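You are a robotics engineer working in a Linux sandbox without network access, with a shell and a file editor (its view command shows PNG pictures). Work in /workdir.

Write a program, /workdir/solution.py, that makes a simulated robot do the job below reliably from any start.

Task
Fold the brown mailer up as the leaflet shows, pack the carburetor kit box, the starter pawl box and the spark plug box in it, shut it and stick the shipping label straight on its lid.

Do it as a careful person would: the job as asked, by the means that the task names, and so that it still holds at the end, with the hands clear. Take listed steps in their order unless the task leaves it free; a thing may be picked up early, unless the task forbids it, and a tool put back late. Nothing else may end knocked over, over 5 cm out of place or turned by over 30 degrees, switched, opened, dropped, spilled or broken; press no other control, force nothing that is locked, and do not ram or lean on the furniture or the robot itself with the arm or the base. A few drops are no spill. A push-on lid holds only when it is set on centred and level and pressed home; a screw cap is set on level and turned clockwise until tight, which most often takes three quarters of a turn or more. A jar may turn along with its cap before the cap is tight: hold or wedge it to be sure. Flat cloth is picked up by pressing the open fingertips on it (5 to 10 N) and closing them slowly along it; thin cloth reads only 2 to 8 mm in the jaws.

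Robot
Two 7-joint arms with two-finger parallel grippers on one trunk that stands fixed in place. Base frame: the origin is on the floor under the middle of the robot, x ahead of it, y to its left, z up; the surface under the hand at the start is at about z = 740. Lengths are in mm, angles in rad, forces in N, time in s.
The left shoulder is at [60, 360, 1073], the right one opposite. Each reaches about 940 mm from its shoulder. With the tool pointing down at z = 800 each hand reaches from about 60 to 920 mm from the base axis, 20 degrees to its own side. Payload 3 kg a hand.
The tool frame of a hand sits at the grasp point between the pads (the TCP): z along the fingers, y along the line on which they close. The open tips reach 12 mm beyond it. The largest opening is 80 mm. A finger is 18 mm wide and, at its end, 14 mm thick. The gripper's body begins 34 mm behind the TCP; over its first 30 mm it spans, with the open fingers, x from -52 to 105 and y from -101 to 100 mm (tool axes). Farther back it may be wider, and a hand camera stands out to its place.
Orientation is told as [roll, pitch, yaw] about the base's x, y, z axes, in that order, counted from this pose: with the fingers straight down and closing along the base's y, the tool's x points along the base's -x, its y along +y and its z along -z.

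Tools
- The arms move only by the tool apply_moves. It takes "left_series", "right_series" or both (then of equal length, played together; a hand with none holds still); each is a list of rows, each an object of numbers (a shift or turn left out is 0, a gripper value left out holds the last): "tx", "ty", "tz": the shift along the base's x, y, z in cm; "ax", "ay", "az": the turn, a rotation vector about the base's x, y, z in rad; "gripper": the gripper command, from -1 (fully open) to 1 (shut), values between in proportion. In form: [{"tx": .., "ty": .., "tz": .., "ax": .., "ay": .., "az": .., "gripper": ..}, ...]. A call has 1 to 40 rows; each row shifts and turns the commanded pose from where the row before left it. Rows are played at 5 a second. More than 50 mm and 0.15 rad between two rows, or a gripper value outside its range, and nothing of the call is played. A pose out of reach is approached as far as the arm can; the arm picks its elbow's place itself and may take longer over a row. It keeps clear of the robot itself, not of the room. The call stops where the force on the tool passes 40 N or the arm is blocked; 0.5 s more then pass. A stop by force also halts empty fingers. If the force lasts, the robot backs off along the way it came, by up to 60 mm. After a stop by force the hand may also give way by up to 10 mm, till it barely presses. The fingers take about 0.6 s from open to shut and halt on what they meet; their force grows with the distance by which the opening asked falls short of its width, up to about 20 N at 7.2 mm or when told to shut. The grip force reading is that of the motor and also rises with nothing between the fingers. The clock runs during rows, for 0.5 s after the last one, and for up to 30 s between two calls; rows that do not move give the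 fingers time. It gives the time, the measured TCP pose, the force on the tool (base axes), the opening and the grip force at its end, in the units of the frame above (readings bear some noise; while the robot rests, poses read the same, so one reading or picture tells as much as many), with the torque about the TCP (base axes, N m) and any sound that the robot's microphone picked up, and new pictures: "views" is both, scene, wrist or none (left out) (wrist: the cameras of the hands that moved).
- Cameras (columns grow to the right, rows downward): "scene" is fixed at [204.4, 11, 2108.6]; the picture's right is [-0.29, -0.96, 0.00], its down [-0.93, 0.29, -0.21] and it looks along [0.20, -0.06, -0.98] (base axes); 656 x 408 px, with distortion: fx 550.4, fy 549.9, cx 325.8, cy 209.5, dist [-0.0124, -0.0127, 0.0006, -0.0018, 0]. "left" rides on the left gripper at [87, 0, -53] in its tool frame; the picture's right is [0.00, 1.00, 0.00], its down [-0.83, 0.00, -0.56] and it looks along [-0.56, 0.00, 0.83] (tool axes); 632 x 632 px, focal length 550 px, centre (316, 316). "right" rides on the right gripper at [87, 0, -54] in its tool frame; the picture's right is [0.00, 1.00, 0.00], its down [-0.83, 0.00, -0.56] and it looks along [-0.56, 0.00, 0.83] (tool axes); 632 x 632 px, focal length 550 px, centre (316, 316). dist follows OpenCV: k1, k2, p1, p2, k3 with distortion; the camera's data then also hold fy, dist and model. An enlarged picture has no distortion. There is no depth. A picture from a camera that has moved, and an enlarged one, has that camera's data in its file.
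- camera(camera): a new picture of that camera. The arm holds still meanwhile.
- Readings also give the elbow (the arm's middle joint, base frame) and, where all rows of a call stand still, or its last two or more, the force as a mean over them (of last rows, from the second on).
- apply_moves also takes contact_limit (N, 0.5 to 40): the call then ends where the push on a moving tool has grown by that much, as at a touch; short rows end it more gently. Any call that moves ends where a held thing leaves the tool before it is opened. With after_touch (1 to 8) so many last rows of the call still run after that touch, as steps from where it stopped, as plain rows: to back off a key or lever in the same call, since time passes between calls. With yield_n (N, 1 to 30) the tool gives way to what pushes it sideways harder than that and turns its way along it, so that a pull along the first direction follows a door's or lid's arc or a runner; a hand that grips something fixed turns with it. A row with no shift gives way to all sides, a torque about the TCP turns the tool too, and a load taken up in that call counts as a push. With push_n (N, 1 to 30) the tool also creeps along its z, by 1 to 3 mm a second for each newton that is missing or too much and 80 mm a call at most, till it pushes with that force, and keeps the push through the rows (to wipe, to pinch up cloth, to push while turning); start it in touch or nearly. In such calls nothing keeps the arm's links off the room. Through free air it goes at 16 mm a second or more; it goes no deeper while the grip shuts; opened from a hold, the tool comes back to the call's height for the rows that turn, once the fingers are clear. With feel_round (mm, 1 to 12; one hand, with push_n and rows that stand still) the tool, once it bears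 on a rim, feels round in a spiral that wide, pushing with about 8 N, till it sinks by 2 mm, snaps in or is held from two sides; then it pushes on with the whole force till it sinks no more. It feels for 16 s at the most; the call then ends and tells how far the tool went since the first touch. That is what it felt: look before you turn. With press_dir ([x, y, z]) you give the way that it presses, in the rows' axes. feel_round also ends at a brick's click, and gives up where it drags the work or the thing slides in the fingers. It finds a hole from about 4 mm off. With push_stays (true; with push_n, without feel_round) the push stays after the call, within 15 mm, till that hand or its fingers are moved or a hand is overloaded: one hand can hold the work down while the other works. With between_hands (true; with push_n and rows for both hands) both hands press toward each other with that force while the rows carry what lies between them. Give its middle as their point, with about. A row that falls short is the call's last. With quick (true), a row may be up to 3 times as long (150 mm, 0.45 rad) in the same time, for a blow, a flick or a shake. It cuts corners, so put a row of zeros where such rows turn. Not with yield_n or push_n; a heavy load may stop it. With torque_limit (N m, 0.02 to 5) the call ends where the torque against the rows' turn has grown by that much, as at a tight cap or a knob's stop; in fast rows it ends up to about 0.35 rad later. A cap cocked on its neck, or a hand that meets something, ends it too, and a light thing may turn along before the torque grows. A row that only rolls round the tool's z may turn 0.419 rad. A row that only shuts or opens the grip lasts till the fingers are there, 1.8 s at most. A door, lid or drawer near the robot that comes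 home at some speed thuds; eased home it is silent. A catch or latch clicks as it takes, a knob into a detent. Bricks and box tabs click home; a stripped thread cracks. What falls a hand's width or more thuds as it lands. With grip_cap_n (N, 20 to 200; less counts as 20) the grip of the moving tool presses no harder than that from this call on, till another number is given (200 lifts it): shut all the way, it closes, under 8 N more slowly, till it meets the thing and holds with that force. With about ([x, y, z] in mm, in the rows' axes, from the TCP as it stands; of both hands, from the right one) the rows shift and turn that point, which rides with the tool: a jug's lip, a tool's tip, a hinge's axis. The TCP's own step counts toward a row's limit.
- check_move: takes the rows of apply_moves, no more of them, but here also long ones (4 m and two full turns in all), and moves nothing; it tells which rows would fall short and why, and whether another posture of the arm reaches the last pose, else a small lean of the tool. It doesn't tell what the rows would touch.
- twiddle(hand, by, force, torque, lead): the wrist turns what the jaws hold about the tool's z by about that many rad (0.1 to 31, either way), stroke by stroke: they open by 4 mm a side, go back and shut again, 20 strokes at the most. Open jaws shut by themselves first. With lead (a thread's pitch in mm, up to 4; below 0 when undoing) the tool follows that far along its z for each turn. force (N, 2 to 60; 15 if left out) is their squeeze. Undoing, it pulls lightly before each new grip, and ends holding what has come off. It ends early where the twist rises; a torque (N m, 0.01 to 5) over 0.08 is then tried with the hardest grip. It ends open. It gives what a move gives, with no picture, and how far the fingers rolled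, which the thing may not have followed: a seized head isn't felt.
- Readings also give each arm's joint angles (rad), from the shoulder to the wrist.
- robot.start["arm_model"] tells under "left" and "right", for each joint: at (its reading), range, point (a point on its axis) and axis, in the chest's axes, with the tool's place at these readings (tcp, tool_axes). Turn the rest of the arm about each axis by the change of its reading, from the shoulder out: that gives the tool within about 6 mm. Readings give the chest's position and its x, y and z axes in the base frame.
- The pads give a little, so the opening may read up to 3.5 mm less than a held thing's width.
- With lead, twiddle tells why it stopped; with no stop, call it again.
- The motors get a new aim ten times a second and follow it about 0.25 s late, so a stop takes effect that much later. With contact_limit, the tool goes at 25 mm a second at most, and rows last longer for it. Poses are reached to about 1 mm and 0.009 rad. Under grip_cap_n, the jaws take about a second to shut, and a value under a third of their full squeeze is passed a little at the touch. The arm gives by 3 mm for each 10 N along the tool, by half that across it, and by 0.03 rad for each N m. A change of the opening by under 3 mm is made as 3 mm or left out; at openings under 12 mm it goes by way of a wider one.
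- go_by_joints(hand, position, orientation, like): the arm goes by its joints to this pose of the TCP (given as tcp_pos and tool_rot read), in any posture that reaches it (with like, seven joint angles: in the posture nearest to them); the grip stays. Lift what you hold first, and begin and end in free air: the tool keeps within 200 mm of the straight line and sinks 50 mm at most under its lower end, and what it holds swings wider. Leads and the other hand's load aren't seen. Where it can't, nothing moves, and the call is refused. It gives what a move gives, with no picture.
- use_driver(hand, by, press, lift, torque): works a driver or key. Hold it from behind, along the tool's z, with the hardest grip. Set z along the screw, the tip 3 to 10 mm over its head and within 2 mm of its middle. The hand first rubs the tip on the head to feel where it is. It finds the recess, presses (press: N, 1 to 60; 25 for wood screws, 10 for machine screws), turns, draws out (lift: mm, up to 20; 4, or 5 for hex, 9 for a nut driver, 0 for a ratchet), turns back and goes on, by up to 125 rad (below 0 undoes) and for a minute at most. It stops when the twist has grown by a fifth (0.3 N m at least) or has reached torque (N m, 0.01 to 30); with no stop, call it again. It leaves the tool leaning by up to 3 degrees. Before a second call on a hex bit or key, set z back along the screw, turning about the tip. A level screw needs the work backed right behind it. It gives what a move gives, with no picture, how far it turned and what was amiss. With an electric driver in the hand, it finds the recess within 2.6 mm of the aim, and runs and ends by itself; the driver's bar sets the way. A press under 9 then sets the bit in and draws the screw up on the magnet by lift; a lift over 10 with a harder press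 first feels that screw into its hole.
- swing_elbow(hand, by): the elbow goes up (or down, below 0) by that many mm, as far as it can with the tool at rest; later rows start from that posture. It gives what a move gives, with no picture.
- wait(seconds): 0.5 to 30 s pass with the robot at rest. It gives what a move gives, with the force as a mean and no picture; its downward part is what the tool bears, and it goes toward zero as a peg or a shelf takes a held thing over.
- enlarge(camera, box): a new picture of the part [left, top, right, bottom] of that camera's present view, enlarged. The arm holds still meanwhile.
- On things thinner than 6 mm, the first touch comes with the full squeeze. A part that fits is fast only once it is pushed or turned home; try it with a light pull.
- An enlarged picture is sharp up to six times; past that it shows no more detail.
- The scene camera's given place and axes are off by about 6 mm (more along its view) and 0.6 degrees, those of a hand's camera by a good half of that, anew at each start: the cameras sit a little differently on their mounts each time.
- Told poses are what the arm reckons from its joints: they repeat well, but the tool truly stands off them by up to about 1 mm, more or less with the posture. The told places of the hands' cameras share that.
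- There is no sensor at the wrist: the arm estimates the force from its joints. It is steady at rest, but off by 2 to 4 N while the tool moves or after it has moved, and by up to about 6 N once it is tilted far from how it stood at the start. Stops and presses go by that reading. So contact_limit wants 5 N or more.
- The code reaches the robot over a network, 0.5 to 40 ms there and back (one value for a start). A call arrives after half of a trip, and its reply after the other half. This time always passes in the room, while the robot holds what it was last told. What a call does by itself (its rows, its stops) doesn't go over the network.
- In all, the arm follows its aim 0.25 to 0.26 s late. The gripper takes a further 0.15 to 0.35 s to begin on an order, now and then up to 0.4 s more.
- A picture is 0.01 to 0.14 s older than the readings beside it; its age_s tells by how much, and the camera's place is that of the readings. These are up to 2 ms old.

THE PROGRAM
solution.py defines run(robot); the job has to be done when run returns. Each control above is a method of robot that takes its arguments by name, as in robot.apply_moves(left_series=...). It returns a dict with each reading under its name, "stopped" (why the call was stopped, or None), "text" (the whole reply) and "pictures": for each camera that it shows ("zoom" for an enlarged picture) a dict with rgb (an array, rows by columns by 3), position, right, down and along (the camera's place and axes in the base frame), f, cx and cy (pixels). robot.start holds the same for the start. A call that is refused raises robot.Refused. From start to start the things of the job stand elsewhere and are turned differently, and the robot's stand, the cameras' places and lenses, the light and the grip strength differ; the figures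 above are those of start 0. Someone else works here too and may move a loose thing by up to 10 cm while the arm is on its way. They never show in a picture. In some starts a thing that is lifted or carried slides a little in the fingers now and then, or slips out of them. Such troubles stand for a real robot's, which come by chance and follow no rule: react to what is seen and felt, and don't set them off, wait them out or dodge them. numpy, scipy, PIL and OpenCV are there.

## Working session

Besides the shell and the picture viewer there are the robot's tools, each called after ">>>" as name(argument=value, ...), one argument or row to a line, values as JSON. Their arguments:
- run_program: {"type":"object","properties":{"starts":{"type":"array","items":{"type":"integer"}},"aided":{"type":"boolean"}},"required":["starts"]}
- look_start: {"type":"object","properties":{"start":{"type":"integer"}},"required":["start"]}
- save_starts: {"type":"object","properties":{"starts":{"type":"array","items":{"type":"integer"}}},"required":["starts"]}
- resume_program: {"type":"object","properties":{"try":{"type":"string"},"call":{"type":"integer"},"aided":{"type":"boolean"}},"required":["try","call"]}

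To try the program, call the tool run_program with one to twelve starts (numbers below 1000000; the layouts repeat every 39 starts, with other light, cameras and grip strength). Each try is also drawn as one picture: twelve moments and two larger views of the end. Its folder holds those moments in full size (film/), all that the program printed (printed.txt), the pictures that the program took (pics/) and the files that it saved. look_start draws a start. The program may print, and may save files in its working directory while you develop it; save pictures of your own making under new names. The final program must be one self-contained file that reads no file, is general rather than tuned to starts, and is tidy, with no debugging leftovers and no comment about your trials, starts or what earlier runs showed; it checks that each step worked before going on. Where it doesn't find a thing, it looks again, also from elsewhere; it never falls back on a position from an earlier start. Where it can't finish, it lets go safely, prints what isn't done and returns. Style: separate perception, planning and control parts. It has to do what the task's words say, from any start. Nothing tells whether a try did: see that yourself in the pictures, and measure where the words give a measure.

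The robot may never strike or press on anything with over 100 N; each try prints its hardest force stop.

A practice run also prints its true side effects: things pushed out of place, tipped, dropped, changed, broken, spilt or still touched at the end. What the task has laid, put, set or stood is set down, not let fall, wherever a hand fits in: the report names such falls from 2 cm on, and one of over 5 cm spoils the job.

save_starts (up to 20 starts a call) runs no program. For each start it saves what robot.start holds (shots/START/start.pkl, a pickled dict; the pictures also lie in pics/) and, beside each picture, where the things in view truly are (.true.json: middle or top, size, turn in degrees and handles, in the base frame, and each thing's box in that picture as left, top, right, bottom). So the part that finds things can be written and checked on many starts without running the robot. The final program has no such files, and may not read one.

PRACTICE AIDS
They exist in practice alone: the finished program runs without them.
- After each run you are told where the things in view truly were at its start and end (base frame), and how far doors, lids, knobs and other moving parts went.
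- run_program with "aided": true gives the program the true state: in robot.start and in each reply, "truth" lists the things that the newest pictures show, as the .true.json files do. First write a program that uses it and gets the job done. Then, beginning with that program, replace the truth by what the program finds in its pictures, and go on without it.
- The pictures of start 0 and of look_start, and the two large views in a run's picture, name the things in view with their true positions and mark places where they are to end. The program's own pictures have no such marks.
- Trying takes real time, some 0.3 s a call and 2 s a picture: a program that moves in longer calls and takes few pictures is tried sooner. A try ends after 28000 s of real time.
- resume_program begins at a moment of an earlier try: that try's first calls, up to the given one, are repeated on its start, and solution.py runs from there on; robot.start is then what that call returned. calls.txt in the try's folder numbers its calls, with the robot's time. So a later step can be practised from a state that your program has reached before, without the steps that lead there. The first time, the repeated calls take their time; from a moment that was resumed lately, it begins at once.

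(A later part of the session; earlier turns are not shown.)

```bash
cd /workdir && cat src/10_geometry.py src/22_track.py src/90_dev.py
```

```text
"""Fold a roll-end mailer, pack three boxes in it, shut it and stick a label on its lid.

The file has five parts: geometry, perception, planning, control and the job itself.
Lengths are in mm, forces in N and angles in degrees (joint angles in rad).
"""
import functools
import itertools
from typing import NamedTuple

import cv2
import numpy as np
from scipy.optimize import least_squares
from scipy.spatial.transform import Rotation


class Failed(Exception):
    """A step did not come out as it should."""


# ======================================================================================
# Geometry
# ======================================================================================

X, Y, Z = np.eye(3)
TABLE = 740.0                            # height of the table top
HANDS = ("left", "right")
SIDE = {"right": 1, "left": -1}
OTHER = {"left": "right", "right": "left"}
TIP = 12.2                               # the fingertips lie this far beyond the TCP
FINGER = 13.3                            # thickness of a fingertip along the closing line
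FINGERS_DOWN = np.diag([-1.0, 1.0, -1.0])


def vec(*values):
    return np.array(values, float)


def sin(angle):
    return np.sin(np.radians(angle))


def cos(angle):
    return np.cos(np.radians(angle))


def bearing(x, y):
    return np.degrees(np.arctan2(y, x))


def wrap(angle, middle=0.0, period=360.0):
    """The equivalent of an angle that lies nearest to `middle`."""
    return (angle - middle + period / 2) % period - period / 2 + middle


def unit(vector):
    return np.asarray(vector, float) / np.linalg.norm(vector)


def rotation(axis, angle):
    x, y, z = unit(axis)
    cross = np.array([[0, -z, y], [z, 0, -x], [-y, x, 0]])
    return np.eye(3) + sin(angle) * cross + (1 - cos(angle)) * cross @ cross


def tilt_matrix(lean):
    """The turn that tips an upright thing by |lean| degrees toward the direction of `lean`."""
    return Rotation.from_rotvec(np.radians(vec(-lean[1], lean[0], 0))).as_matrix()


def rectangle(left, right, near, far):
    return np.array([(left, near), (right, near), (right, far), (left, far)], float)


class Pose(NamedTuple):
    """A hand: its TCP, its turn about the vertical, its lean and its opening."""

    p: np.ndarray
    yaw: float
    lean: np.ndarray
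    width: float

    @classmethod
    def from_axes(cls, hand, p, axes, width):
        up = -axes[:, 2]
        level = np.hypot(*up[:2])
        lean = up[:2] / max(level, 1e-9) * bearing(up[2], level)
        upright = tilt_matrix(lean).T @ axes @ FINGERS_DOWN
        return cls(np.array(p, float), wrap(bearing(*upright[:2, 0]), 90 * SIDE[hand]), lean, width)

    @property
    def axes(self):
        return tilt_matrix(self.lean) @ rotation(Z, self.yaw) @ FINGERS_DOWN

    def __add__(self, shift):
        return self._replace(p=self.p + shift)

    def grip(self, width):
        return self._replace(width=width)

    def drawn_back(self, distance):
        return self + -distance * self.axes[:, 2]

    def toward(self, goal, share):
        return Pose(self.p + (goal.p - self.p) * share, self.yaw + (goal.yaw - self.yaw) * share,
                    self.lean + (goal.lean - self.lean) * share, goal.width)


class Frame:
    """Level axes of a thing: u to its right, v to its back, z up.

    The frame `of` the left hand mirrors u, so that one plan serves both hands.
    """

    def __init__(self, origin, yaw, side=1, height=TABLE):
        self.origin = vec(origin[0], origin[1], height)
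        self.yaw, self.side = yaw, side
        self.axes = rotation(Z, yaw) * vec(side, 1, 1)

    def of(self, hand):
        return Frame(self.origin, self.yaw, SIDE[hand], self.origin[2])

    def point(self, u, v, z=0.0):
        return self.origin + self.way(u, v, z)

    def way(self, u, v, z=0.0):
        return self.axes @ vec(u, v, z)

    def local(self, points):
        return (points - self.origin) @ self.axes

    def outline(self, corners):
        return np.asarray(corners, float) @ self.axes[:2, :2].T + self.origin[:2]

    def pose(self, u, v, z, turn=0, lean=(0, 0), width=0, at=(0, 0, TIP)):
        """The pose that has the tool's point `at` at (u, v, z).

        The camera is before the fingers (-v) at turn 0, outside them at 90 and behind them at 180.
        """
        pose = Pose(self.point(u, v, z), self.yaw + 90 + self.side * turn, self.way(*lean)[:2], width)
        return pose + -pose.axes @ (vec(*at) * vec(1, self.side, 1))

    def aimed(self, place, along, closing, width, at=(0, 0, TIP)):
        """The pose that has `at` at `place`, with given ways of the fingers and the closing line."""
        z = unit(self.way(*along))
        y = self.way(*closing) * self.side
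        y = unit(y - z * (y @ z))
        axes = np.c_[np.cross(y, z), y, z]
        p = self.point(*place) - axes @ (vec(*at) * vec(1, self.side, 1))
        return Pose.from_axes("right" if self.side > 0 else "left", p, axes, width)


class Panel(NamedTuple):
    """A stiff part of the flat blank, hinged to its parent."""

    parent: str
    pivot: tuple
    axis: tuple
    outline: np.ndarray


CARD = 2.8                               # thickness of the board
WALL_CREASE = 61.7                       # the front and back creases, from the middle
SIDE_CREASE = 99.0
EAR_CREASE = 95.3
WING_CREASE = 87.5
WALL = 64.8                              # height of the walls, crease to crease
LID = 119.0
FLAP = 58.5
RIM = 67.0                               # height of the folded box


def blank_panels():
    flap = [(82.3, 245.5), (82.3, 284), (76.4, 298), (62.3, 304)]
    panels = {
        "base": Panel("", (0, 0), (1, 0), rectangle(-99, 99, -61.7, 61.7)),
        "front wall": Panel("base", (0, -61.7), (-1, 0), rectangle(-95.3, 95.3, -126.3, -61.7)),
        "back wall": Panel("base", (0, 61.7), (1, 0), rectangle(-95.3, 95.3, 61.7, 126.5)),
        "lid": Panel("back wall", (0, 126.5), (1, 0), rectangle(-87.5, 87.5, 126.5, 245.5)),
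        "tuck flap": Panel("lid", (0, 245.5), (1, 0), np.r_[flap, np.array(flap[::-1]) * (-1, 1)]),
    }
    ear = np.array([(95.3, 64.5), (152, 64.5), (152, 108), (128, 122), (95.3, 124)])
    wing = [(87.5, 129.5), (101, 133), (115, 142), (127, 155), (142.3, 180), (142.3, 219), (87.5, 239)]
    inner = [(170.5, -58.5), (232.3, -55.7), (235, -44), (235, 44), (232.3, 55.7), (170.5, 58.5)]
    for hand, side in SIDE.items():
        for name, parent, crease, outline in (
                ("front ear", "front wall", 95.3, ear * (1, -1)),
                ("back ear", "back wall", 95.3, ear),
                ("outer wall", "base", 99, rectangle(99, 164, -62.8, 62.8)),
                ("wall top", f"{hand} outer wall", 164, rectangle(164, 170.5, -60, 60)),
                ("inner wall", f"{hand} wall top", 170.5, inner),
                ("lid wing", "lid", 87.5, wing)):
            panels[f"{hand} {name}"] = Panel(parent, (side * crease, 0), (0, -side),
                                             np.array(outline) * (side, 1))
    return panels


PANELS = blank_panels()
CREASES = tuple(PANELS)[1:]


class Mailer(NamedTuple):
    """Where the mailer is and how far each crease is folded."""

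    x: float
    y: float
    yaw: float
    folds: dict

    @classmethod
    def flat(cls, x, y, yaw):
        return cls(x, y, yaw, dict.fromkeys(CREASES, 0.0))

    @property
    def frame(self):
        return Frame((self.x, self.y), self.yaw)

    def folded(self, folds):
        return self._replace(folds={**self.folds, **folds})

    def placements(self):
        """For each panel, the turn and shift that take it from the flat blank to the base frame."""
        placed = {"base": (rotation(Z, self.yaw), vec(self.x, self.y, TABLE + CARD / 2))}
        for name in CREASES:
            panel = PANELS[name]
            turn, shift = placed[panel.parent]
            folded = turn @ rotation((*panel.axis, 0), self.folds[name])
            placed[name] = (folded, shift + (turn - folded)[:, :2] @ panel.pivot)
        return placed

    def polygons(self):
        return {name: PANELS[name].outline @ turn[:, :2].T + shift
                for name, (turn, shift) in self.placements().items()}

    @property
    def corners(self):
        return np.concatenate(list(self.polygons().values()))


BOX_SIZES = {"carburetor kit box": (75, 50, 17),
             "starter pawl box": (60, 42, 17),
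             "spark plug box": (88, 24, 22)}


class Box(NamedTuple):
    """A small box: its middle, the way of its length, its size as it lies, and what it lies on."""

    x: float
    y: float
    yaw: float
    size: tuple
    floor: float = TABLE

    @property
    def outline(self):
        length, width = self.size[0] / 2, self.size[1] / 2
        return Frame((self.x, self.y), self.yaw).outline(rectangle(-length, length, -width, width))

    @property
    def corners(self):
        return np.array([(*corner, self.floor + z) for corner in self.outline for z in (0, self.size[2])])


LABEL = rectangle(-38, 38, -50, 50)      # in the label's own frame
FEEDER = rectangle(-60, 60, -28, 92)
FEEDER_TOP = 815.0


class Kinematics:
    """One arm's joints, from the model that the robot gives."""

    def __init__(self, model, hand, chest):
        self.side = SIDE[hand]
        self.zero = np.array(model["at"])
        self.low, self.high = np.array(model["range"]).T
        self.low[1] = 0                  # the shoulder is kept on one side of its singular posture
        self.points = np.array(model["point"]) + chest
        self.joint_axes = [unit(axis) for axis in model["axis"]]
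        self.tcp = np.array(model["tcp"]) + chest
        self.tool_axes = Rotation.from_matrix(np.array(model["tool_axes"]).T).as_matrix()

    def forward(self, joints):
        """The TCP, the tool's axes, and a point and the axis of each joint."""
        turn, shift, points, axes = np.eye(3), np.zeros(3), [], []
        for point, axis, angle in zip(self.points, self.joint_axes, np.degrees(joints - self.zero)):
            points.append(turn @ point + shift)
            axes.append(turn @ axis)
            turn = turn @ rotation(axis, angle)
            shift = points[-1] - turn @ point
        return turn @ self.tcp + shift, turn @ self.tool_axes, np.array(points), np.array(axes)

    def swivel(self, joints):
        """How far the elbow is swung outward from straight up."""
        points = self.forward(joints)[2]
        line, elbow = unit(points[4] - points[0]), points[3] - points[0]
        up = unit(Z - line * line[2])
        return bearing(elbow @ up, elbow @ np.cross(line, up) * self.side)

    def room(self, joints):
        """The least distance of a joint from its limits, the elbow's bend aside."""
        return np.delete(np.minimum(joints - self.low, self.high - joints), 3).min()

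    def ease(self, joints, pose):
        """The room of these joint angles, less what they miss the pose by."""
        return (min(self.room(joints), 1.5 * (self.high[3] - joints[3]))
                - 20 * np.linalg.norm(self._linearised(joints, pose)[1]))

    def _linearised(self, joints, pose):
        tcp, tool, points, axes = self.forward(joints)
        error = np.r_[(pose.p - tcp) / 300, Rotation.from_matrix(pose.axes @ tool.T).as_rotvec()]
        return np.r_[np.cross(axes, tcp - points).T / 300, axes.T], error

    def reach(self, joints, pose, rounds=4):
        """The joint angles near the given ones that put the tool at the pose."""
        for _ in range(rounds):
            jacobian, error = self._linearised(joints, pose)
            change = jacobian.T @ np.linalg.solve(jacobian @ jacobian.T + 1e-3 * np.eye(6), error)
            joints = joints + change / max(1, abs(change).max() / 0.4)
        return joints

    def posture(self, pose, swivel):
        """Joint angles for a pose, with the elbow as near to `swivel` as the joints' ranges allow."""
        azimuth = np.arctan2(360 + pose.p[1] * self.side, pose.p[0] - 60)
        guess = vec(azimuth - 1, 0.75, 0.9, 2.4, -1.2, 0.65, azimuth + 0.8 - np.radians(pose.yaw * self.side))
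        joints = self.reach(guess, pose, 14)
        for _ in range(40):
            free = np.linalg.svd(self._linearised(joints, pose)[0])[2][-1]
            now = self.swivel(joints)
            step = np.clip((swivel - now) / (self.swivel(joints + free * 0.01) - now) * 0.01, -0.08, 0.08)
            if self.room(joints + step * free) < 0.25:
                if self.room(joints) >= 0.25:
                    break
                step = np.sign(self.room(joints + free * 0.01) - self.room(joints)) * (
                    0.08 if self.room(joints) < 0.15 else 0.03)
            joints = self.reach(joints + step * free, pose, 1)
            if abs(step) < 0.005:
                break
        return self.reach(joints, pose, 2)

    def route(self, joints, poses, goal):
        """Few (pose, joint angles) stops between which joint motion stays close to the poses."""
        postures = [joints]
        for left, pose in zip(range(len(poses) - 1, 0, -1), poses[1:]):
            postures.append(self.reach(postures[-1] + (goal - postures[-1]) / left, pose, 3))
        stops = [0]
        for end in range(2, len(poses)):
            start = stops[-1]
            line = np.array([pose.p for pose in poses[start:end + 1]])
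            passed = [self.forward(postures[start] + (postures[end] - postures[start]) * share)[0]
                      for share in (0.25, 0.5, 0.75)]
            if max(np.linalg.norm(line - point, axis=1).min() for point in passed) > 14:
                stops.append(end - 1)
        return [(poses[stop], postures[stop]) for stop in stops[1:] + [len(poses) - 1]]


def slack(hand, pose):
    """How much farther the arm could stretch at this pose."""
    along = pose.axes[:, 2]
    flange = pose.p - 207 * along - vec(60, -360 * SIDE[hand], 1073)
    axial = flange @ along
    return 719 - np.hypot(axial, np.linalg.norm(flange - axial * along) - 88)


def track_mailer(views, expected, worked):
    spread = {name: 12 if name in worked else 3 for name, angle in expected.folds.items() if name in worked or abs(angle) > 5}
    mailer, found = fit_outline(views, expected, spread)
    return mailer if found > 0.4 else None


# ---- development shim
import pickle, base64, zlib, traceback, sys, time
np.set_printoptions(precision=1, suppress=True, linewidth=220)
def short(n): return n.replace('left ','L').replace('right ','R').replace(' wall','').replace('wall ','').replace('front ear','fe').replace('back ear','be').replace('lid wing','wg').replace(' flap','')
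class Tap:
    def __init__(s, robot, n=0, T=None):
        s.r = robot; s.n = n; s.Refused = robot.Refused; s.start = dict(robot.start); s.T = T or {}; s.trace = []; s.log = open('log.txt', 'w'); s.note('start', robot.start)
    def say(s, *a): print(f'#{s.n} {s.clock:.0f}s', *a, file=s.log, flush=True)
    def note(s, name, r, kw={}):
        s.clock = r.get('clock', 0); f = sys._getframe(2); L = []
        while f:
            if isinstance(f.f_locals.get('self'), Workplace): L.append(f'{f.f_code.co_name}:{f.f_lineno}')
            f = f.f_back
        now = {t['name'].replace('brown mailer ', ''): {**t, 'n': s.n} for t in r.get('truth') or []}; s.T.update(now)
        notes = [l[:120] for l in r.get('text', '').split('\n') if l.startswith('heard') or 'out of reach' in l] + ([f"STOP {r['stopped'][:150]}"] if r.get('stopped') else [])
        s.trace.append(dict(n=s.n, call=name, at=L, truth=now, notes=notes, hands=[h for h in HANDS if h + '_series' in kw or kw.get('hand') == h], **{k: v for k, v in r.items() if k.startswith(('left', 'right', 'clock'))}))
        if notes: s.say(L[:1], *notes)
        return r
    def __getattr__(s, name):
        def f(**kw):
            s.n += 1
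            try: return s.note(name, getattr(s.r, name)(**kw), kw)
            except s.Refused as e: s.say('REFUSED', name, kw.get('hand'), np.array(kw.get('position', 0)), str(e)[:160]); raise
        return f
def true_mailer(T, old=None):
    m = T['brown mailer']; folds = dict(old.folds) if old else dict.fromkeys(CREASES, 0.)
    folds.update({k: T[k]['now'] for k in CREASES if k in T})
    M = Mailer(*m['centre'][:2], m['yaw'], folds); new = [k for k in CREASES if k in T and T[k].get('n') == m.get('n')]
    def res(v):
        pl = Mailer(*v, folds).placements(); r = [v[0] - M.x, v[1] - M.y, v[2] - M.yaw]
        for k in new:
            R, t = pl[k]; a = np.array(T[k]['axis']); d = R[:, :2] @ PANELS[k].pivot + t - T[k]['pivot']; w = R[:, :2] @ PANELS[k].axis
            if PANELS[k].parent == 'base' or max(abs(f) for f in folds.values()) < 2:
                r += list(np.cross(a, w)[2:] * 100)
                mid = np.array(PANELS[k].pivot, float)
                if k.startswith(('left','right')): mid[1] = {'ont ear': -94, 'ack ear': 94, 'id wing': 184}.get(k[-7:], 0)
                r += [np.cross(R[:, :2] @ mid + t - T[k]['pivot'], w)[2]]
        return r
    return Mailer(*least_squares(res, M[:3]).x, folds)

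def describe(m): return f'{m.x:.1f} {m.y:.1f} {m.yaw:.1f} ' + ' '.join(f'{short(k)}={v:.0f}' for k, v in m.folds.items() if abs(v) > 1.5)
class DevEyes(Eyes):
    def _view(s, camera, picture):
        v = super()._view(camera, picture)
        v.raw = (camera, {**picture, 'rgb': cv2.imencode('.jpg', picture['rgb'][..., ::-1], [1, 97, cv2.IMWRITE_JPEG_SAMPLING_FACTOR, cv2.IMWRITE_JPEG_SAMPLING_FACTOR_444])[1]}, v.mount, robot_spheres(s.arms))
        s.shots.append((s.arms.robot.n, v.raw)); return v
real_track = track_mailer
def run(robot):
    global track_mailer
    state = min(STATES, key=lambda st: abs(st['clock'] - robot.start['clock']) + np.linalg.norm(vec(*st['tcp']) - robot.start['left_tcp_pos']) + np.linalg.norm(vec(*st['tcp2']) - robot.start['right_tcp_pos'])) if robot.start['clock'] > 1 else None
    tap = Tap(robot, *((state['n'], state['T']) if state else ()))
    if state: tap.start.update(state['start'])
    job = Job(tap); job.eyes = eyes = DevEyes(job.arms); eyes.shots = []; looks = []; states = []
    if state:
        job.mailer = Mailer(*state['mailer']); job.edge = state['edge']; job.label = Frame(*state['label'], height=FEEDER_TOP); job.places = state['places'] and WorkPlaces(*state['places'])
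        job.boxes = {k: Box(*b) for k, b in state['boxes'].items()}; job.packed = {k: Box(*b) for k, b in state['packed'].items()}; eyes.errors, eyes.tones = state['errors'], state['tones']
        job.arms.aim = {h: Pose(*p) for h, p in state['aim'].items()}; eyes.take('scene')
    def track(views, expected, worked, *more):
        T = {k: t for k, t in tap.T.items() if t['n'] >= tap.n - len(views) + 1}
        true = true_mailer({'brown mailer': tap.T['brown mailer'], **T}, expected) if T else None
        seen = None if TRUTH == 2 else real_track(views, expected, worked, *more)
        looks.append(dict(n=tap.n, step=step, views=[v.raw for v in views], expected=tuple(expected), worked=worked, true=true and tuple(true), listed=list(T), errors=dict(eyes.errors), tones=dict(eyes.tones)))
        tap.say('true' if true else 'seen', describe(true or seen) if true or seen else None, *(['| miss', vec(*seen[:3]) - true[:3], {short(k): round(seen.folds[k] - true.folds[k]) for k in CREASES if k in T and abs(seen.folds[k] - true.folds[k]) > 3}] if seen and true else ['| LOST'] if TRUTH < 2 and not seen else []))
        return true if TRUTH and true else seen
    track_mailer = track
    def wrapped(i, name, f):
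        def g():
            nonlocal step
            step = i; tap.say(f'--- {i} {name}'); m = job
            if i: states.append(dict(step=i, n=tap.n, clock=tap.clock, tcp=m.arms.readings['left_tcp_pos'], tcp2=m.arms.readings['right_tcp_pos'], T=dict(tap.T), start={k: tap.start[k] for k in ('arm_model', 'chest position')}, mailer=tuple(m.mailer), edge=m.edge, label=(m.label.origin, m.label.yaw), places=m.places and tuple(m.places), boxes={k: tuple(b) for k, b in m.boxes.items()}, packed={k: tuple(b) for k, b in m.packed.items()}, errors=eyes.errors, tones=eyes.tones, aim={h: tuple(p) for h, p in m.arms.aim.items()}))
            try: f()
            except Failed as e: tap.say('FAILED', e); raise
        return g
    step = 0; steps = [(n, wrapped(i, n, f)) for i, (n, f) in enumerate(job.steps())][state['step'] if state else 0:UNTIL]
    try: print('undone', [n for n, _ in carry_out(job, steps)][:1], f'{tap.clock:.0f}s')
    except Exception: print(traceback.format_exc()[-600:])
    pickle.dump(dict(trace=tap.trace, looks=looks, shots=eyes.shots, errors=eyes.errors, tones=eyes.tones, edge=job.edge), open('dump.pkl', 'wb')); pickle.dump(states, open('states.pkl', 'wb'))
```

```bash
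cd /workdir && cat src/30_planning.py
```

```text
# ======================================================================================
# Planning
# ======================================================================================

TABLE_FRAME = Frame((0, 0), -90)         # the mailer is worked on with its front toward the robot
FREE_DEPTH = 465                         # the leaflet stands behind this much of the table
MIDDLE = vec(0, 60)                      # the flat blank's centre of weight
FOOTPRINT_CELL = 4.0


def rest_pose(hand):
    return TABLE_FRAME.of(hand).pose(390, 510, 230, 90, width=80)


def viewing_pose(hand, target, turn, height=260):
    """A pose within easy reach from which the hand's camera sees the table round a point."""
    ahead = 0.67 * (height + 66) - 100
    pose = Frame(target, -90).of(hand).pose(20 + ahead * sin(turn), -ahead * cos(turn), height, turn, width=80)
    outward = np.clip(-SIDE[hand] * pose.p[1], -40, 440)
    return pose._replace(p=vec(np.clip(pose.p[0], 420 + max(outward - 200, 0) / 3, 700),
                               -SIDE[hand] * outward, pose.p[2]))


def standby_pose(hand, mailer, width):
    """Beside the mailer and above the feeder, with the camera on the mailer."""
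    outward = 250 - SIDE[hand] * mailer.y
    x = max(mailer.x, 60 + np.sqrt(max(430 ** 2 - (340 - outward) ** 2, 0)))
    return TABLE_FRAME.of(hand).pose(outward, x, 175, 90, (6, 0), width)


def leanest(hand, pose_at, lean):
    """The pose for the greatest lean, up to the given one, that the arm can reach."""
    while lean > 0 and slack(hand, pose_at(lean)) < 14:
        lean = max(0, lean - 1)
    return pose_at(lean)


# ---- sliding the flat blank


def footprint_map():
    """The distance from the flat blank's outline, negative inside, on a grid round its middle."""
    mask = np.zeros((200, 200), np.uint8)
    for panel in PANELS.values():
        cv2.fillConvexPoly(mask, np.round((panel.outline - MIDDLE) / FOOTPRINT_CELL + 100).astype(np.int32), 1)
    outside, inside = (cv2.distanceTransform(image, cv2.DIST_L2, 5) for image in (1 - mask, mask))
    return (outside - inside).T * FOOTPRINT_CELL


FOOTPRINT = footprint_map()
BLANK_HULL = cv2.convexHull(np.concatenate([panel.outline for panel in PANELS.values()])
                            .astype(np.float32))[:, 0] - MIDDLE


def place_of(mailer):
    """A place of the blank is the x and y of its middle, and its yaw."""
    return vec(*mailer.frame.point(*MIDDLE)[:2], mailer.yaw)


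def blank_at(place):
    return Mailer.flat(*Frame(place, place[2]).point(*-MIDDLE)[:2], wrap(place[2], -90))


def carried(places, points):
    """Points given from the blank's middle, in the base frame for each place."""
    c, s = cos(places[..., 2:]), sin(places[..., 2:])
    u, v = points.T
    return places[..., :1] + c * u - s * v, places[..., 1:2] + s * u + c * v


def footprint_distance(u, v):
    return FOOTPRINT[tuple(np.clip(axis / FOOTPRINT_CELL + 100.5, 0, 199).astype(int) for axis in (u, v))]


def clearance(places, outline):
    """The gap between the flat blank at each place and a small outline on the table."""
    points = np.concatenate([np.linspace(start, end, 4, endpoint=False)
                             for start, end in zip(outline, np.roll(outline, -1, 0))])
    c, s = cos(places[..., 2:]), sin(places[..., 2:])
    x, y = points[:, 0] - places[..., :1], points[:, 1] - places[..., 1:2]
    return footprint_distance(c * x + s * y, c * y - s * x).min(-1)


def polygon_distance(x, y, outline):
    """A lower bound of the distance of points from a convex outline; negative inside."""
    gaps = []
    for start, end in zip(outline, np.roll(outline, -1, 0)):
        normal = unit((end - start)[::-1] * (1, -1))
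        normal *= np.sign(normal @ (start - outline.mean(0)))
        gaps.append((x - start[0]) * normal[0] + (y - start[1]) * normal[1])
    return np.max(gaps, 0)


def outline_gap(one, other):
    """A lower bound of the gap between two convex outlines; negative where they overlap."""
    def rim(outline):
        return np.linspace(outline, np.roll(outline, -1, 0), 8, endpoint=False).reshape(-1, 2).T

    return min(polygon_distance(*rim(one), other).min(), polygon_distance(*rim(other), one).min())


class WorkPlaces(NamedTuple):
    """The mailer's x and y for the front wall, for the back wall, for the sides, and from the packing on."""

    front: tuple
    back: tuple
    sides: tuple
    packing: tuple

    @property
    def swept(self):
        stops = [place_of(Mailer.flat(*place, -90)) for place in self[:3]]
        return np.r_[np.linspace(*stops[:2], 3), np.linspace(*stops[1:], 6)]

    def gap(self, box):
        """How far a box is from where the mailer will go, and from the room that the left hand needs."""
        room = (Frame(self.back, -90).outline(rectangle(-225, 0, 255, 305)),
                Frame(self.packing, -90).outline(rectangle(-215, 215, -110, 260)))
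        return min(clearance(self.swept, box.outline).min(), *(outline_gap(box.outline, area) for area in room))


def plan_work_places(edge, feeder, present_y):
    """The front wall has to overhang the table, and the right hand needs room beside the feeder."""
    back = np.clip(430, edge + 70, edge + 100)
    least_y = max(np.clip(present_y, -50, 0), np.interp(back, (430, 520), (-50, 60)))
    options = []
    for y, farther, aside in itertools.product(np.arange(least_y, least_y + 240, 20), range(0, 161, 20), (0, 30, 60)):
        x = back + farther
        cramped = 360 - np.hypot(x - 145, 234 - abs(y + aside))
        places = WorkPlaces((edge + 100, y), (back, y), (x, y + aside),
                            (min(x, max(edge + 75, 440)), np.clip(-40, y + aside - 110, y + aside)))
        options.append((y + aside + farther / 3 + 10 * max(cramped, 0) + 10 * max(x - 520, 0), places))
    for _, places in sorted(options):
        room = [Frame(places.sides, -90).outline(area)
                for area in (rectangle(0, 326, -110, 150), rectangle(0, 405, -22, 22))]
        if min(clearance(places.swept, feeder).min(), *(outline_gap(area, feeder) for area in room)) > 14:
            return places
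    raise Failed("there is no room to work beside the label feeder")


def boxes_in_the_way(paths, work, boxes):
    """For each box and each path, whether it would be run into, there or later on."""
    return np.array([(clearance(paths, box.outline).min(-1) < 14) | (work.gap(box) < 22) for box in boxes])


def plan_slide(start, work, edge, feeder, boxes):
    """Places that take the blank to the table's edge, round the feeder and round most boxes."""
    goal = place_of(Mailer.flat(*work.front, -90))
    shortest = wrap(goal[2] - start[2])
    turns = [shortest] + [shortest - 360 * np.sign(shortest)] * int(abs(shortest) > 110)
    shares = [(0, 1), (0, 0), (1, 1), (0, 0.5), (0.5, 1), (0.5, 0.5)]
    stations = [(start[:2] + goal[:2]) / 2, start[:2],
                *itertools.product(np.arange(edge + 60, edge + 320, 25), np.arange(-240, 280, 25))]
    corners = np.array([[start, (*station, start[2] + turn * early), (*station, start[2] + turn * late),
                         (*goal[:2], start[2] + turn)]
                        for turn in turns for early, late in shares for station in stations])

    def sampled(corners, counts):
        return np.concatenate([np.linspace(corners[..., leg, :], corners[..., leg + 1, :], count + 1, axis=-2)[..., 1:, :]
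                               for leg, count in enumerate(counts)], -2)

    paths = sampled(corners, (8, 4 + int(max(map(abs, turns)) / 14), 8))
    reach, present = carried(paths, BLANK_HULL)[0], carried(start, BLANK_HULL)[0]
    trespass = np.max([min(16, clearance(start, feeder) - 2) - clearance(paths, feeder),
                       reach.max(-1) - max(edge + FREE_DEPTH, present.max() + 3),
                       min(180, present.min() - 3) - reach.min(-1),
                       min(edge + 50, start[0] - 3) - paths[..., 0]], 0).max(-1)
    legs = np.linalg.norm(np.diff(corners, axis=1) * (1, 1, 2.5), axis=2)
    best = np.argmin(legs.sum(1) + 100 * np.maximum(trespass, 0) + 300 * boxes_in_the_way(paths, work, boxes).sum(0))
    return np.r_[[start], sampled(corners[best], np.ceil(legs[best] / 12).astype(int))]


def plan_stroke(path, edge, feeder):
    """Two points of the blank to press on, and for how many places of the path they serve."""
    best = (-1, -np.inf, None)
    for u, v, angle in itertools.product(range(-60, 61, 30), range(-60, 61, 30), range(0, 360, 15)):
        points = vec(u, v) + np.outer((-120, 120), (cos(angle), sin(angle)))
        skew = wrap(path[:, 2] + angle + 90)
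        if abs(skew[0]) > 46 or footprint_distance(*points.T).max() > -16:
            continue
        x, y = carried(path, points)
        hand = np.array([(0, -100), (0, -50), (0, 0), (0, 50), (0, 100), (55, 0), (105, 0)])
        right = carried(np.c_[x[:, 1], y[:, 1], skew - 90], hand)
        fits = ((abs(skew) < 46) & (x.min(1) > max(edge + 18, 300)) & (x.max(1) < min(edge + 400, 790))
                & (y[:, 0] > -130) & (y[:, 1] < 130) & (polygon_distance(*right, feeder).min(1) > 34))
        count = int(np.argmin(np.r_[fits, False]))
        merit = -np.hypot(u, v) - abs(skew[:max(count, 1)]).max()
        if (count, merit) > best[:2]:
            best = (count, merit, (points, angle))
    return best[0], best[2]


def pressing_poses(place, grasp, height):
    """Both hands on their points of the blank."""
    points, angle = grasp
    yaw = wrap(place[2] + angle, -90)
    return {hand: Frame((x, y), yaw).of(hand).pose(0, 0, height, 90)
            for hand, x, y in zip(HANDS, *carried(place, points))}


# ---- the small boxes


def plan_parking(box, others, path, work, edge):
    """The nearest free spot for a box, out of the way; None if there is none."""
    spots = [box._replace(x=x, y=y) for x in np.arange(edge + 70, min(edge + 390, 790), 20)
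             for y in np.arange(160, 561, 20) if np.hypot(x - 60, y - 360) > 380]
    for spot in sorted(spots, key=lambda spot: np.hypot(spot.x - box.x, spot.y - box.y)):
        if (all(outline_gap(spot.outline, other.outline) > 40 for other in others)
                and min(clearance(path, spot.outline).min(), work.gap(spot)) > 38):
            return spot
    return None


def box_grasp(hand, box, above, opening):
    """The fingers round the top of a box, `above` higher and `opening` wider than it."""
    shoulder = vec(60, -360 * SIDE[hand], box.floor)
    facing = bearing(box.x - shoulder[0], box.y - shoulder[1]) + 15 * SIDE[hand]
    frame = Frame((box.x, box.y), wrap(box.yaw, facing, 180) - 90, height=box.floor)
    inward = unit(frame.local(shoulder)[:2])
    height, width = box.size[2] - 10, box.size[1] + opening
    return leanest(hand, lambda upright: frame.pose(0, 0, height, 0, inward * (20 - upright), width), 20) + above * Z


def round_the_lid(hand, mailer, start, end):
    """The way from one pose to another that keeps to the side of the open mailer."""
    beside = -SIDE[hand] * max(265 - SIDE[hand] * mailer.y, *(-SIDE[hand] * pose.p[1] for pose in (start, end)))
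    if max(start.p[0], end.p[0]) < mailer.x + 30:
        return [end]
    return [pose._replace(p=vec(max(pose.p[0], 440), beside, pose.p[2])) for pose in (start, end)] + [end]


# where the boxes go: across the mailer, lean of the hand, height of the fingertips
PACKING = {"carburetor kit box": (-40, 12, 16.5),
           "starter pawl box": (44, -12, 15.5),
           "spark plug box": (4, 0, 25.5)}


def packing_pose(frame, name, above, width):
    u, lean, height = PACKING[name]
    return frame.pose(u, 4, height + above, 0, (lean, 0), width)


# ---- the front and back walls; `end` is -1 for the front one and 1 for the back one


def behind(frame, end, distance, height, lean, up=0, width=14):
    """Fingers side by side outside a wall, their leading edge (`up` from the tips) at a place."""
    return frame.pose(32, end * distance, height, 180, (0, end * lean), width, (-9 * end, 0, TIP - up))


def under_front_wall(frame, angle):
    """The free edge of the front wall rides on the sides of the fingers."""
    return behind(frame, -1, WALL_CREASE + 64.1 * cos(angle), 64.1 * sin(angle), 33,
                  np.interp(angle, (0, 52), (17, 9)))


def on_wall(frame, end, angle):
    """The fingertips push on the outside of a wall."""
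    lean = np.interp(angle, (55, 120), (35, 44)) if end < 0 else np.interp(angle, (125, 145), (40, 38))
    off = CARD / 2 + max(0, 18 * sin(lean + angle - 180))
    return behind(frame, end, WALL_CREASE + 56 * cos(angle) + off * sin(angle),
                  CARD / 2 + 56 * sin(angle) - off * cos(angle), lean)


def wall_pinch(frame, width, roll=0, height=36):
    """The fingers round the front wall; `roll` tips the mailer about its side crease under this hand."""
    return frame.pose(SIDE_CREASE - 33 * cos(roll) + height * sin(roll), -WALL_CREASE - height * sin(5),
                      33 * sin(roll) + height * cos(roll), 90, (17 + roll, -5), width)


def scoop(frame, u, height):
    """The outer pad of the open left hand, slanted like a shovel, beside the tuck flap."""
    return frame.pose(u, 280, height, 180, (38, 0), 80, (0, 40, TIP))


def scoop_swing(frame, angle):
    """The pad carries the tuck flap round the back crease, and gets behind it on the way."""
    radius = np.interp(angle, (10, 55, 75, 105), (211, 213, 204, 199))
    u = np.interp(angle, (55, 80), (82, 62))
    sideways = np.interp(angle, (11, 25, 60, 90), (38, 48, 48, 25))
    return leanest("left", lambda away: frame.pose(
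        u, WALL_CREASE + radius * cos(angle), CARD / 2 + radius * sin(angle), 180, (sideways, away), 80,
        (-9, 40, TIP - np.interp(angle, (11, 25, 60, 90), (28, 25, 25, 12)))), np.interp(angle, (25, 60), (0, 32)))


def behind_flap(frame, angle):
    return leanest("left", lambda lean: behind(frame, 1, WALL_CREASE + 212 * cos(angle), 212 * sin(angle), lean), 35)


def way_behind_lid(frame, folds):
    """Down behind the half-raised lid to the foot of the back wall."""
    wall, lid = folds["back wall"], folds["back wall"] + folds["lid"]
    hinge = vec(WALL_CREASE + WALL * cos(wall), WALL * sin(wall))
    up, out = vec(cos(lid), sin(lid)), vec(sin(lid), -cos(lid))
    foot = (30 - hinge[1] + 55 * up[0]) / up[1]
    return [leanest("left", lambda lean: behind(frame, 1, *hinge + along * up + gap * out, lean), 35)
            for along, gap in ((152, 62), (97, 60), (foot, 55))]


# ---- the ears


def on_ear(frame, end, wall, angle, gap=0):
    """A finger on the outside of an ear, for the angles of its wall and of the ear itself."""
    up, inward = vec(0, end * cos(wall), sin(wall)), vec(0, -end * sin(wall), cos(wall))
    along, outside = cos(angle) * X + sin(angle) * inward, sin(angle) * X - cos(angle) * inward
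    touch = (vec(EAR_CREASE, end * WALL_CREASE, CARD / 2) + (34 - 38 * cos(wall) * sin(angle)) * up
             + np.interp(angle, (90, 130), (41, 47)) * along + (CARD / 2 + gap) * outside)
    if end < 0:
        turn = np.interp(angle, (60, 150), (0, -18))
        half = FINGER * abs(sin(angle - turn)) + 9 * abs(cos(angle - turn))
        return frame.pose(*(touch + half * outside)[:2], 35, turn)
    lean, swing = np.interp(angle, (0, 30, 60, 100, 150), (30, 19, 11, 9, 14)), np.clip(angle, 0, 90)
    return frame.pose(*(touch - (touch[2] - 35) * np.radians(lean) * along)[:2], 35, 90 - swing,
                      lean * vec(cos(swing), -sin(swing)), 80, (np.interp(angle, (85, 100), (0, -9)), -40, TIP))


def strip_holder(frame, height):
    return frame.pose(185, 0, height, 90, (18, 0), 80)


def on_ear_top(frame, wall, above=0):
    """A fingertip on the top edge of a folded back ear, for the angle of the back wall."""
    return frame.pose(96.5, WALL_CREASE + 60.3 * cos(wall) - 33 * sin(wall) - 2,
                      CARD / 2 + 60.3 * sin(wall) + 33 * cos(wall) + above, 0, (0, -8), 80, (0, 46.6, TIP))


# ---- the side walls


def under_strip(frame, u, height):
    return frame.pose(u, 0, height, 0, (20, 0), 36, (0, 18 + FINGER, TIP - 16))


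def on_side(frame, outer, top, inner, radius, lean, width=None, sink=0):
    """The inner finger on the inner wall, `radius` from its crease, for the strip's three angles.

    Without a width, the other finger backs the outer wall.
    """
    def way(angle):
        return vec(cos(angle), sin(angle))

    slope = outer + top + inner
    crease = vec(SIDE_CREASE, CARD / 2) + 65 * way(outer) + 6.5 * way(outer + top)
    if slope < 90 - lean:
        touch, face, up = crease + 61.8 * way(slope), FINGER, 61.8 - radius
    else:
        touch, face, up = crease + radius * way(slope) + CARD / 2 * way(slope - 90), FINGER * (slope < 180 - lean), 0
    if width is None:
        width = (101.9 + touch[1] * cos(outer) - touch[0]) / cos(lean)
    return frame.pose(touch[0], 0, touch[1] - sink, 0, (lean, 0), width, (0, width / 2 + face, TIP - up))


# arguments of on_side; the rolling comes in parts, each with its length of row
SIDE_RAISING = ((35, 8, 7, 46, 20, 36), (45, 13, 12, 46, 20, 36))
SIDE_CREASING = ((60, 15, 15, 44, 18, 36), (80, 20, 15, 42, 12, 36), (60, 13, 12, 44, 18, 36),
                 (40, 9, 9, 46, 20, 36), (32, 6, 6, 46, 20, 36))
SIDE_ROLLING = (
    (7, ((60, 20, 15, 44, 20, 42), (75, 30, 15, 42, 22, 49), (85, 44, 14, 40, 24, 49), (88, 57, 15, 40, 24, 49),
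         (89.5, 68, 27, 40, 24))),
    (7, [(89.5, 72, 25, radius, 24) for radius in (33, 26, 19, 13, 9, 9, 9)]),
    (3, [(89.5, 86, 25, 9, 21, None, 1.5)] + [(89.5, 100, 28, 9, 18, None, 3)] * 11),
    (5, ((89.5, 100, 45, 16, 12, None, 2), (89.5, 98, 56, 28, 5, None, 1), (89.5, 94, 65, 41, 0))))


def round_side(frame, height, width):
    """The fingers round a doubled side wall."""
    return frame.pose(100.9 - max(width, 9.3) / 2, 0, height, width=width)


# ---- the lid


class Lid:
    """The lid's hinge, its way up from there, its inward normal and its flap's crease."""

    def __init__(self, wall, slope):
        self.wall, self.slope = wall, slope
        self.hinge = vec(0, WALL_CREASE + WALL * cos(wall), CARD / 2 + WALL * sin(wall))
        self.up, self.inward = vec(0, cos(slope), sin(slope)), vec(0, -sin(slope), cos(slope))
        self.crease = self.hinge + LID * self.up

    @classmethod
    def of(cls, mailer):
        return cls(mailer.folds["back wall"], mailer.folds["back wall"] + mailer.folds["lid"])

    def at(self, slope):
        return Lid(self.wall, slope)


def flap_pinch(frame, lid, flap, radius, width):
    """The fingers round the tuck flap, `radius` from its crease."""
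    way = vec(0, cos(lid.slope + flap), sin(lid.slope + flap))
    return frame.aimed(lid.crease + radius * way + 50 * X, -way * cos(15) - X * sin(15),
                       (0, -way[2], way[1]), width)


def on_wing(frame, lid, angle, back=0):
    """A finger on the outside of a lid wing."""
    def ways(angle):
        return cos(angle) * X + sin(angle) * lid.inward, sin(angle) * X - cos(angle) * lid.inward

    (along, outside), (hand_along, hand_outside) = ways(angle), ways(np.clip(angle, 0, 90))
    lean = np.interp(angle, (0, 90, 150), (18, 28, 52))
    fingers = -cos(lean) * lid.up - sin(lean) * hand_along
    touch = (lid.hinge + WING_CREASE * X + 72 * lid.up + np.interp(angle, (90, 130), (41, 46)) * along
             + CARD / 2 * outside)
    return frame.aimed(touch - back * fingers, fingers, -hand_outside, 30,
                       (np.interp(angle, (85, 100), (0, -9)), -15, TIP))


def rim_holder(frame, height):
    return frame.pose(95.5, -5, height, 90, (22, 0), 60, (-9, 0, TIP))


def peg(frame, lid, flap, loose=0, back=0):
    """One fingertip on the tuck flap and one on the lid, which keeps the flap folded."""
    rake = np.interp(lid.slope, (55, 90, 120, 160), (0, 18, 33, 38))
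    spread = 180 - flap - rake
    way = vec(0, cos(lid.slope + flap), sin(lid.slope + flap))
    fingers = vec(0, cos(lid.slope + 180 - rake), sin(lid.slope + 180 - rake))
    width = 34 * sin(spread) + max(0, 34 * cos(spread)) * np.tan(np.radians(rake)) + 3.4 + loose
    back += max(0, -FINGER * np.tan(np.radians(90 - spread)))
    touch = lid.crease + 34 * way + CARD / 2 * vec(0, way[2], -way[1]) + 15 * X
    return frame.aimed(touch - back * fingers, fingers, (0, fingers[2], -fingers[1]), width, (0, width / 2, TIP))


def on_lid(frame, v, height, lean=0):
    """The back fingertip on the lid."""
    return frame.pose(15, v, height, 90, (0, -lean), 56, (0, -28, TIP))


# ---- the label


class Nip(NamedTuple):
    """How the right hand holds the label: its lean toward the free end, and its skew in the pads' plane."""

    lean: float
    skew: float

    def pose(self, frame, v, height, width=0):
        """The pose with the tip of the lower pad at a place in the label's frame."""
        up = vec(0, -sin(self.lean), cos(self.lean))
        return frame.aimed((0, v, height), -cos(self.skew) * up - sin(self.skew) * X, (0, -up[2], up[1]),
                           width, (0, width / 2, TIP))


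def plan_nip(arm, label):
    """The way of holding the label that keeps the arm's joints well within their ranges."""
    def merit(nip):
        joints = arm.posture(nip.pose(label, -40, -13), 45)
        raised = nip.pose(label, -20, 120)
        return (min(arm.ease(joints, nip.pose(label, -40, -13)), arm.ease(arm.reach(joints, raised), raised), 0.22)
                - abs(nip.lean - 45) / 200 - abs(nip.skew) / 250)

    return max((Nip(lean, skew) for lean in (45, 38) for skew in (0, -20, 20)), key=merit)
```

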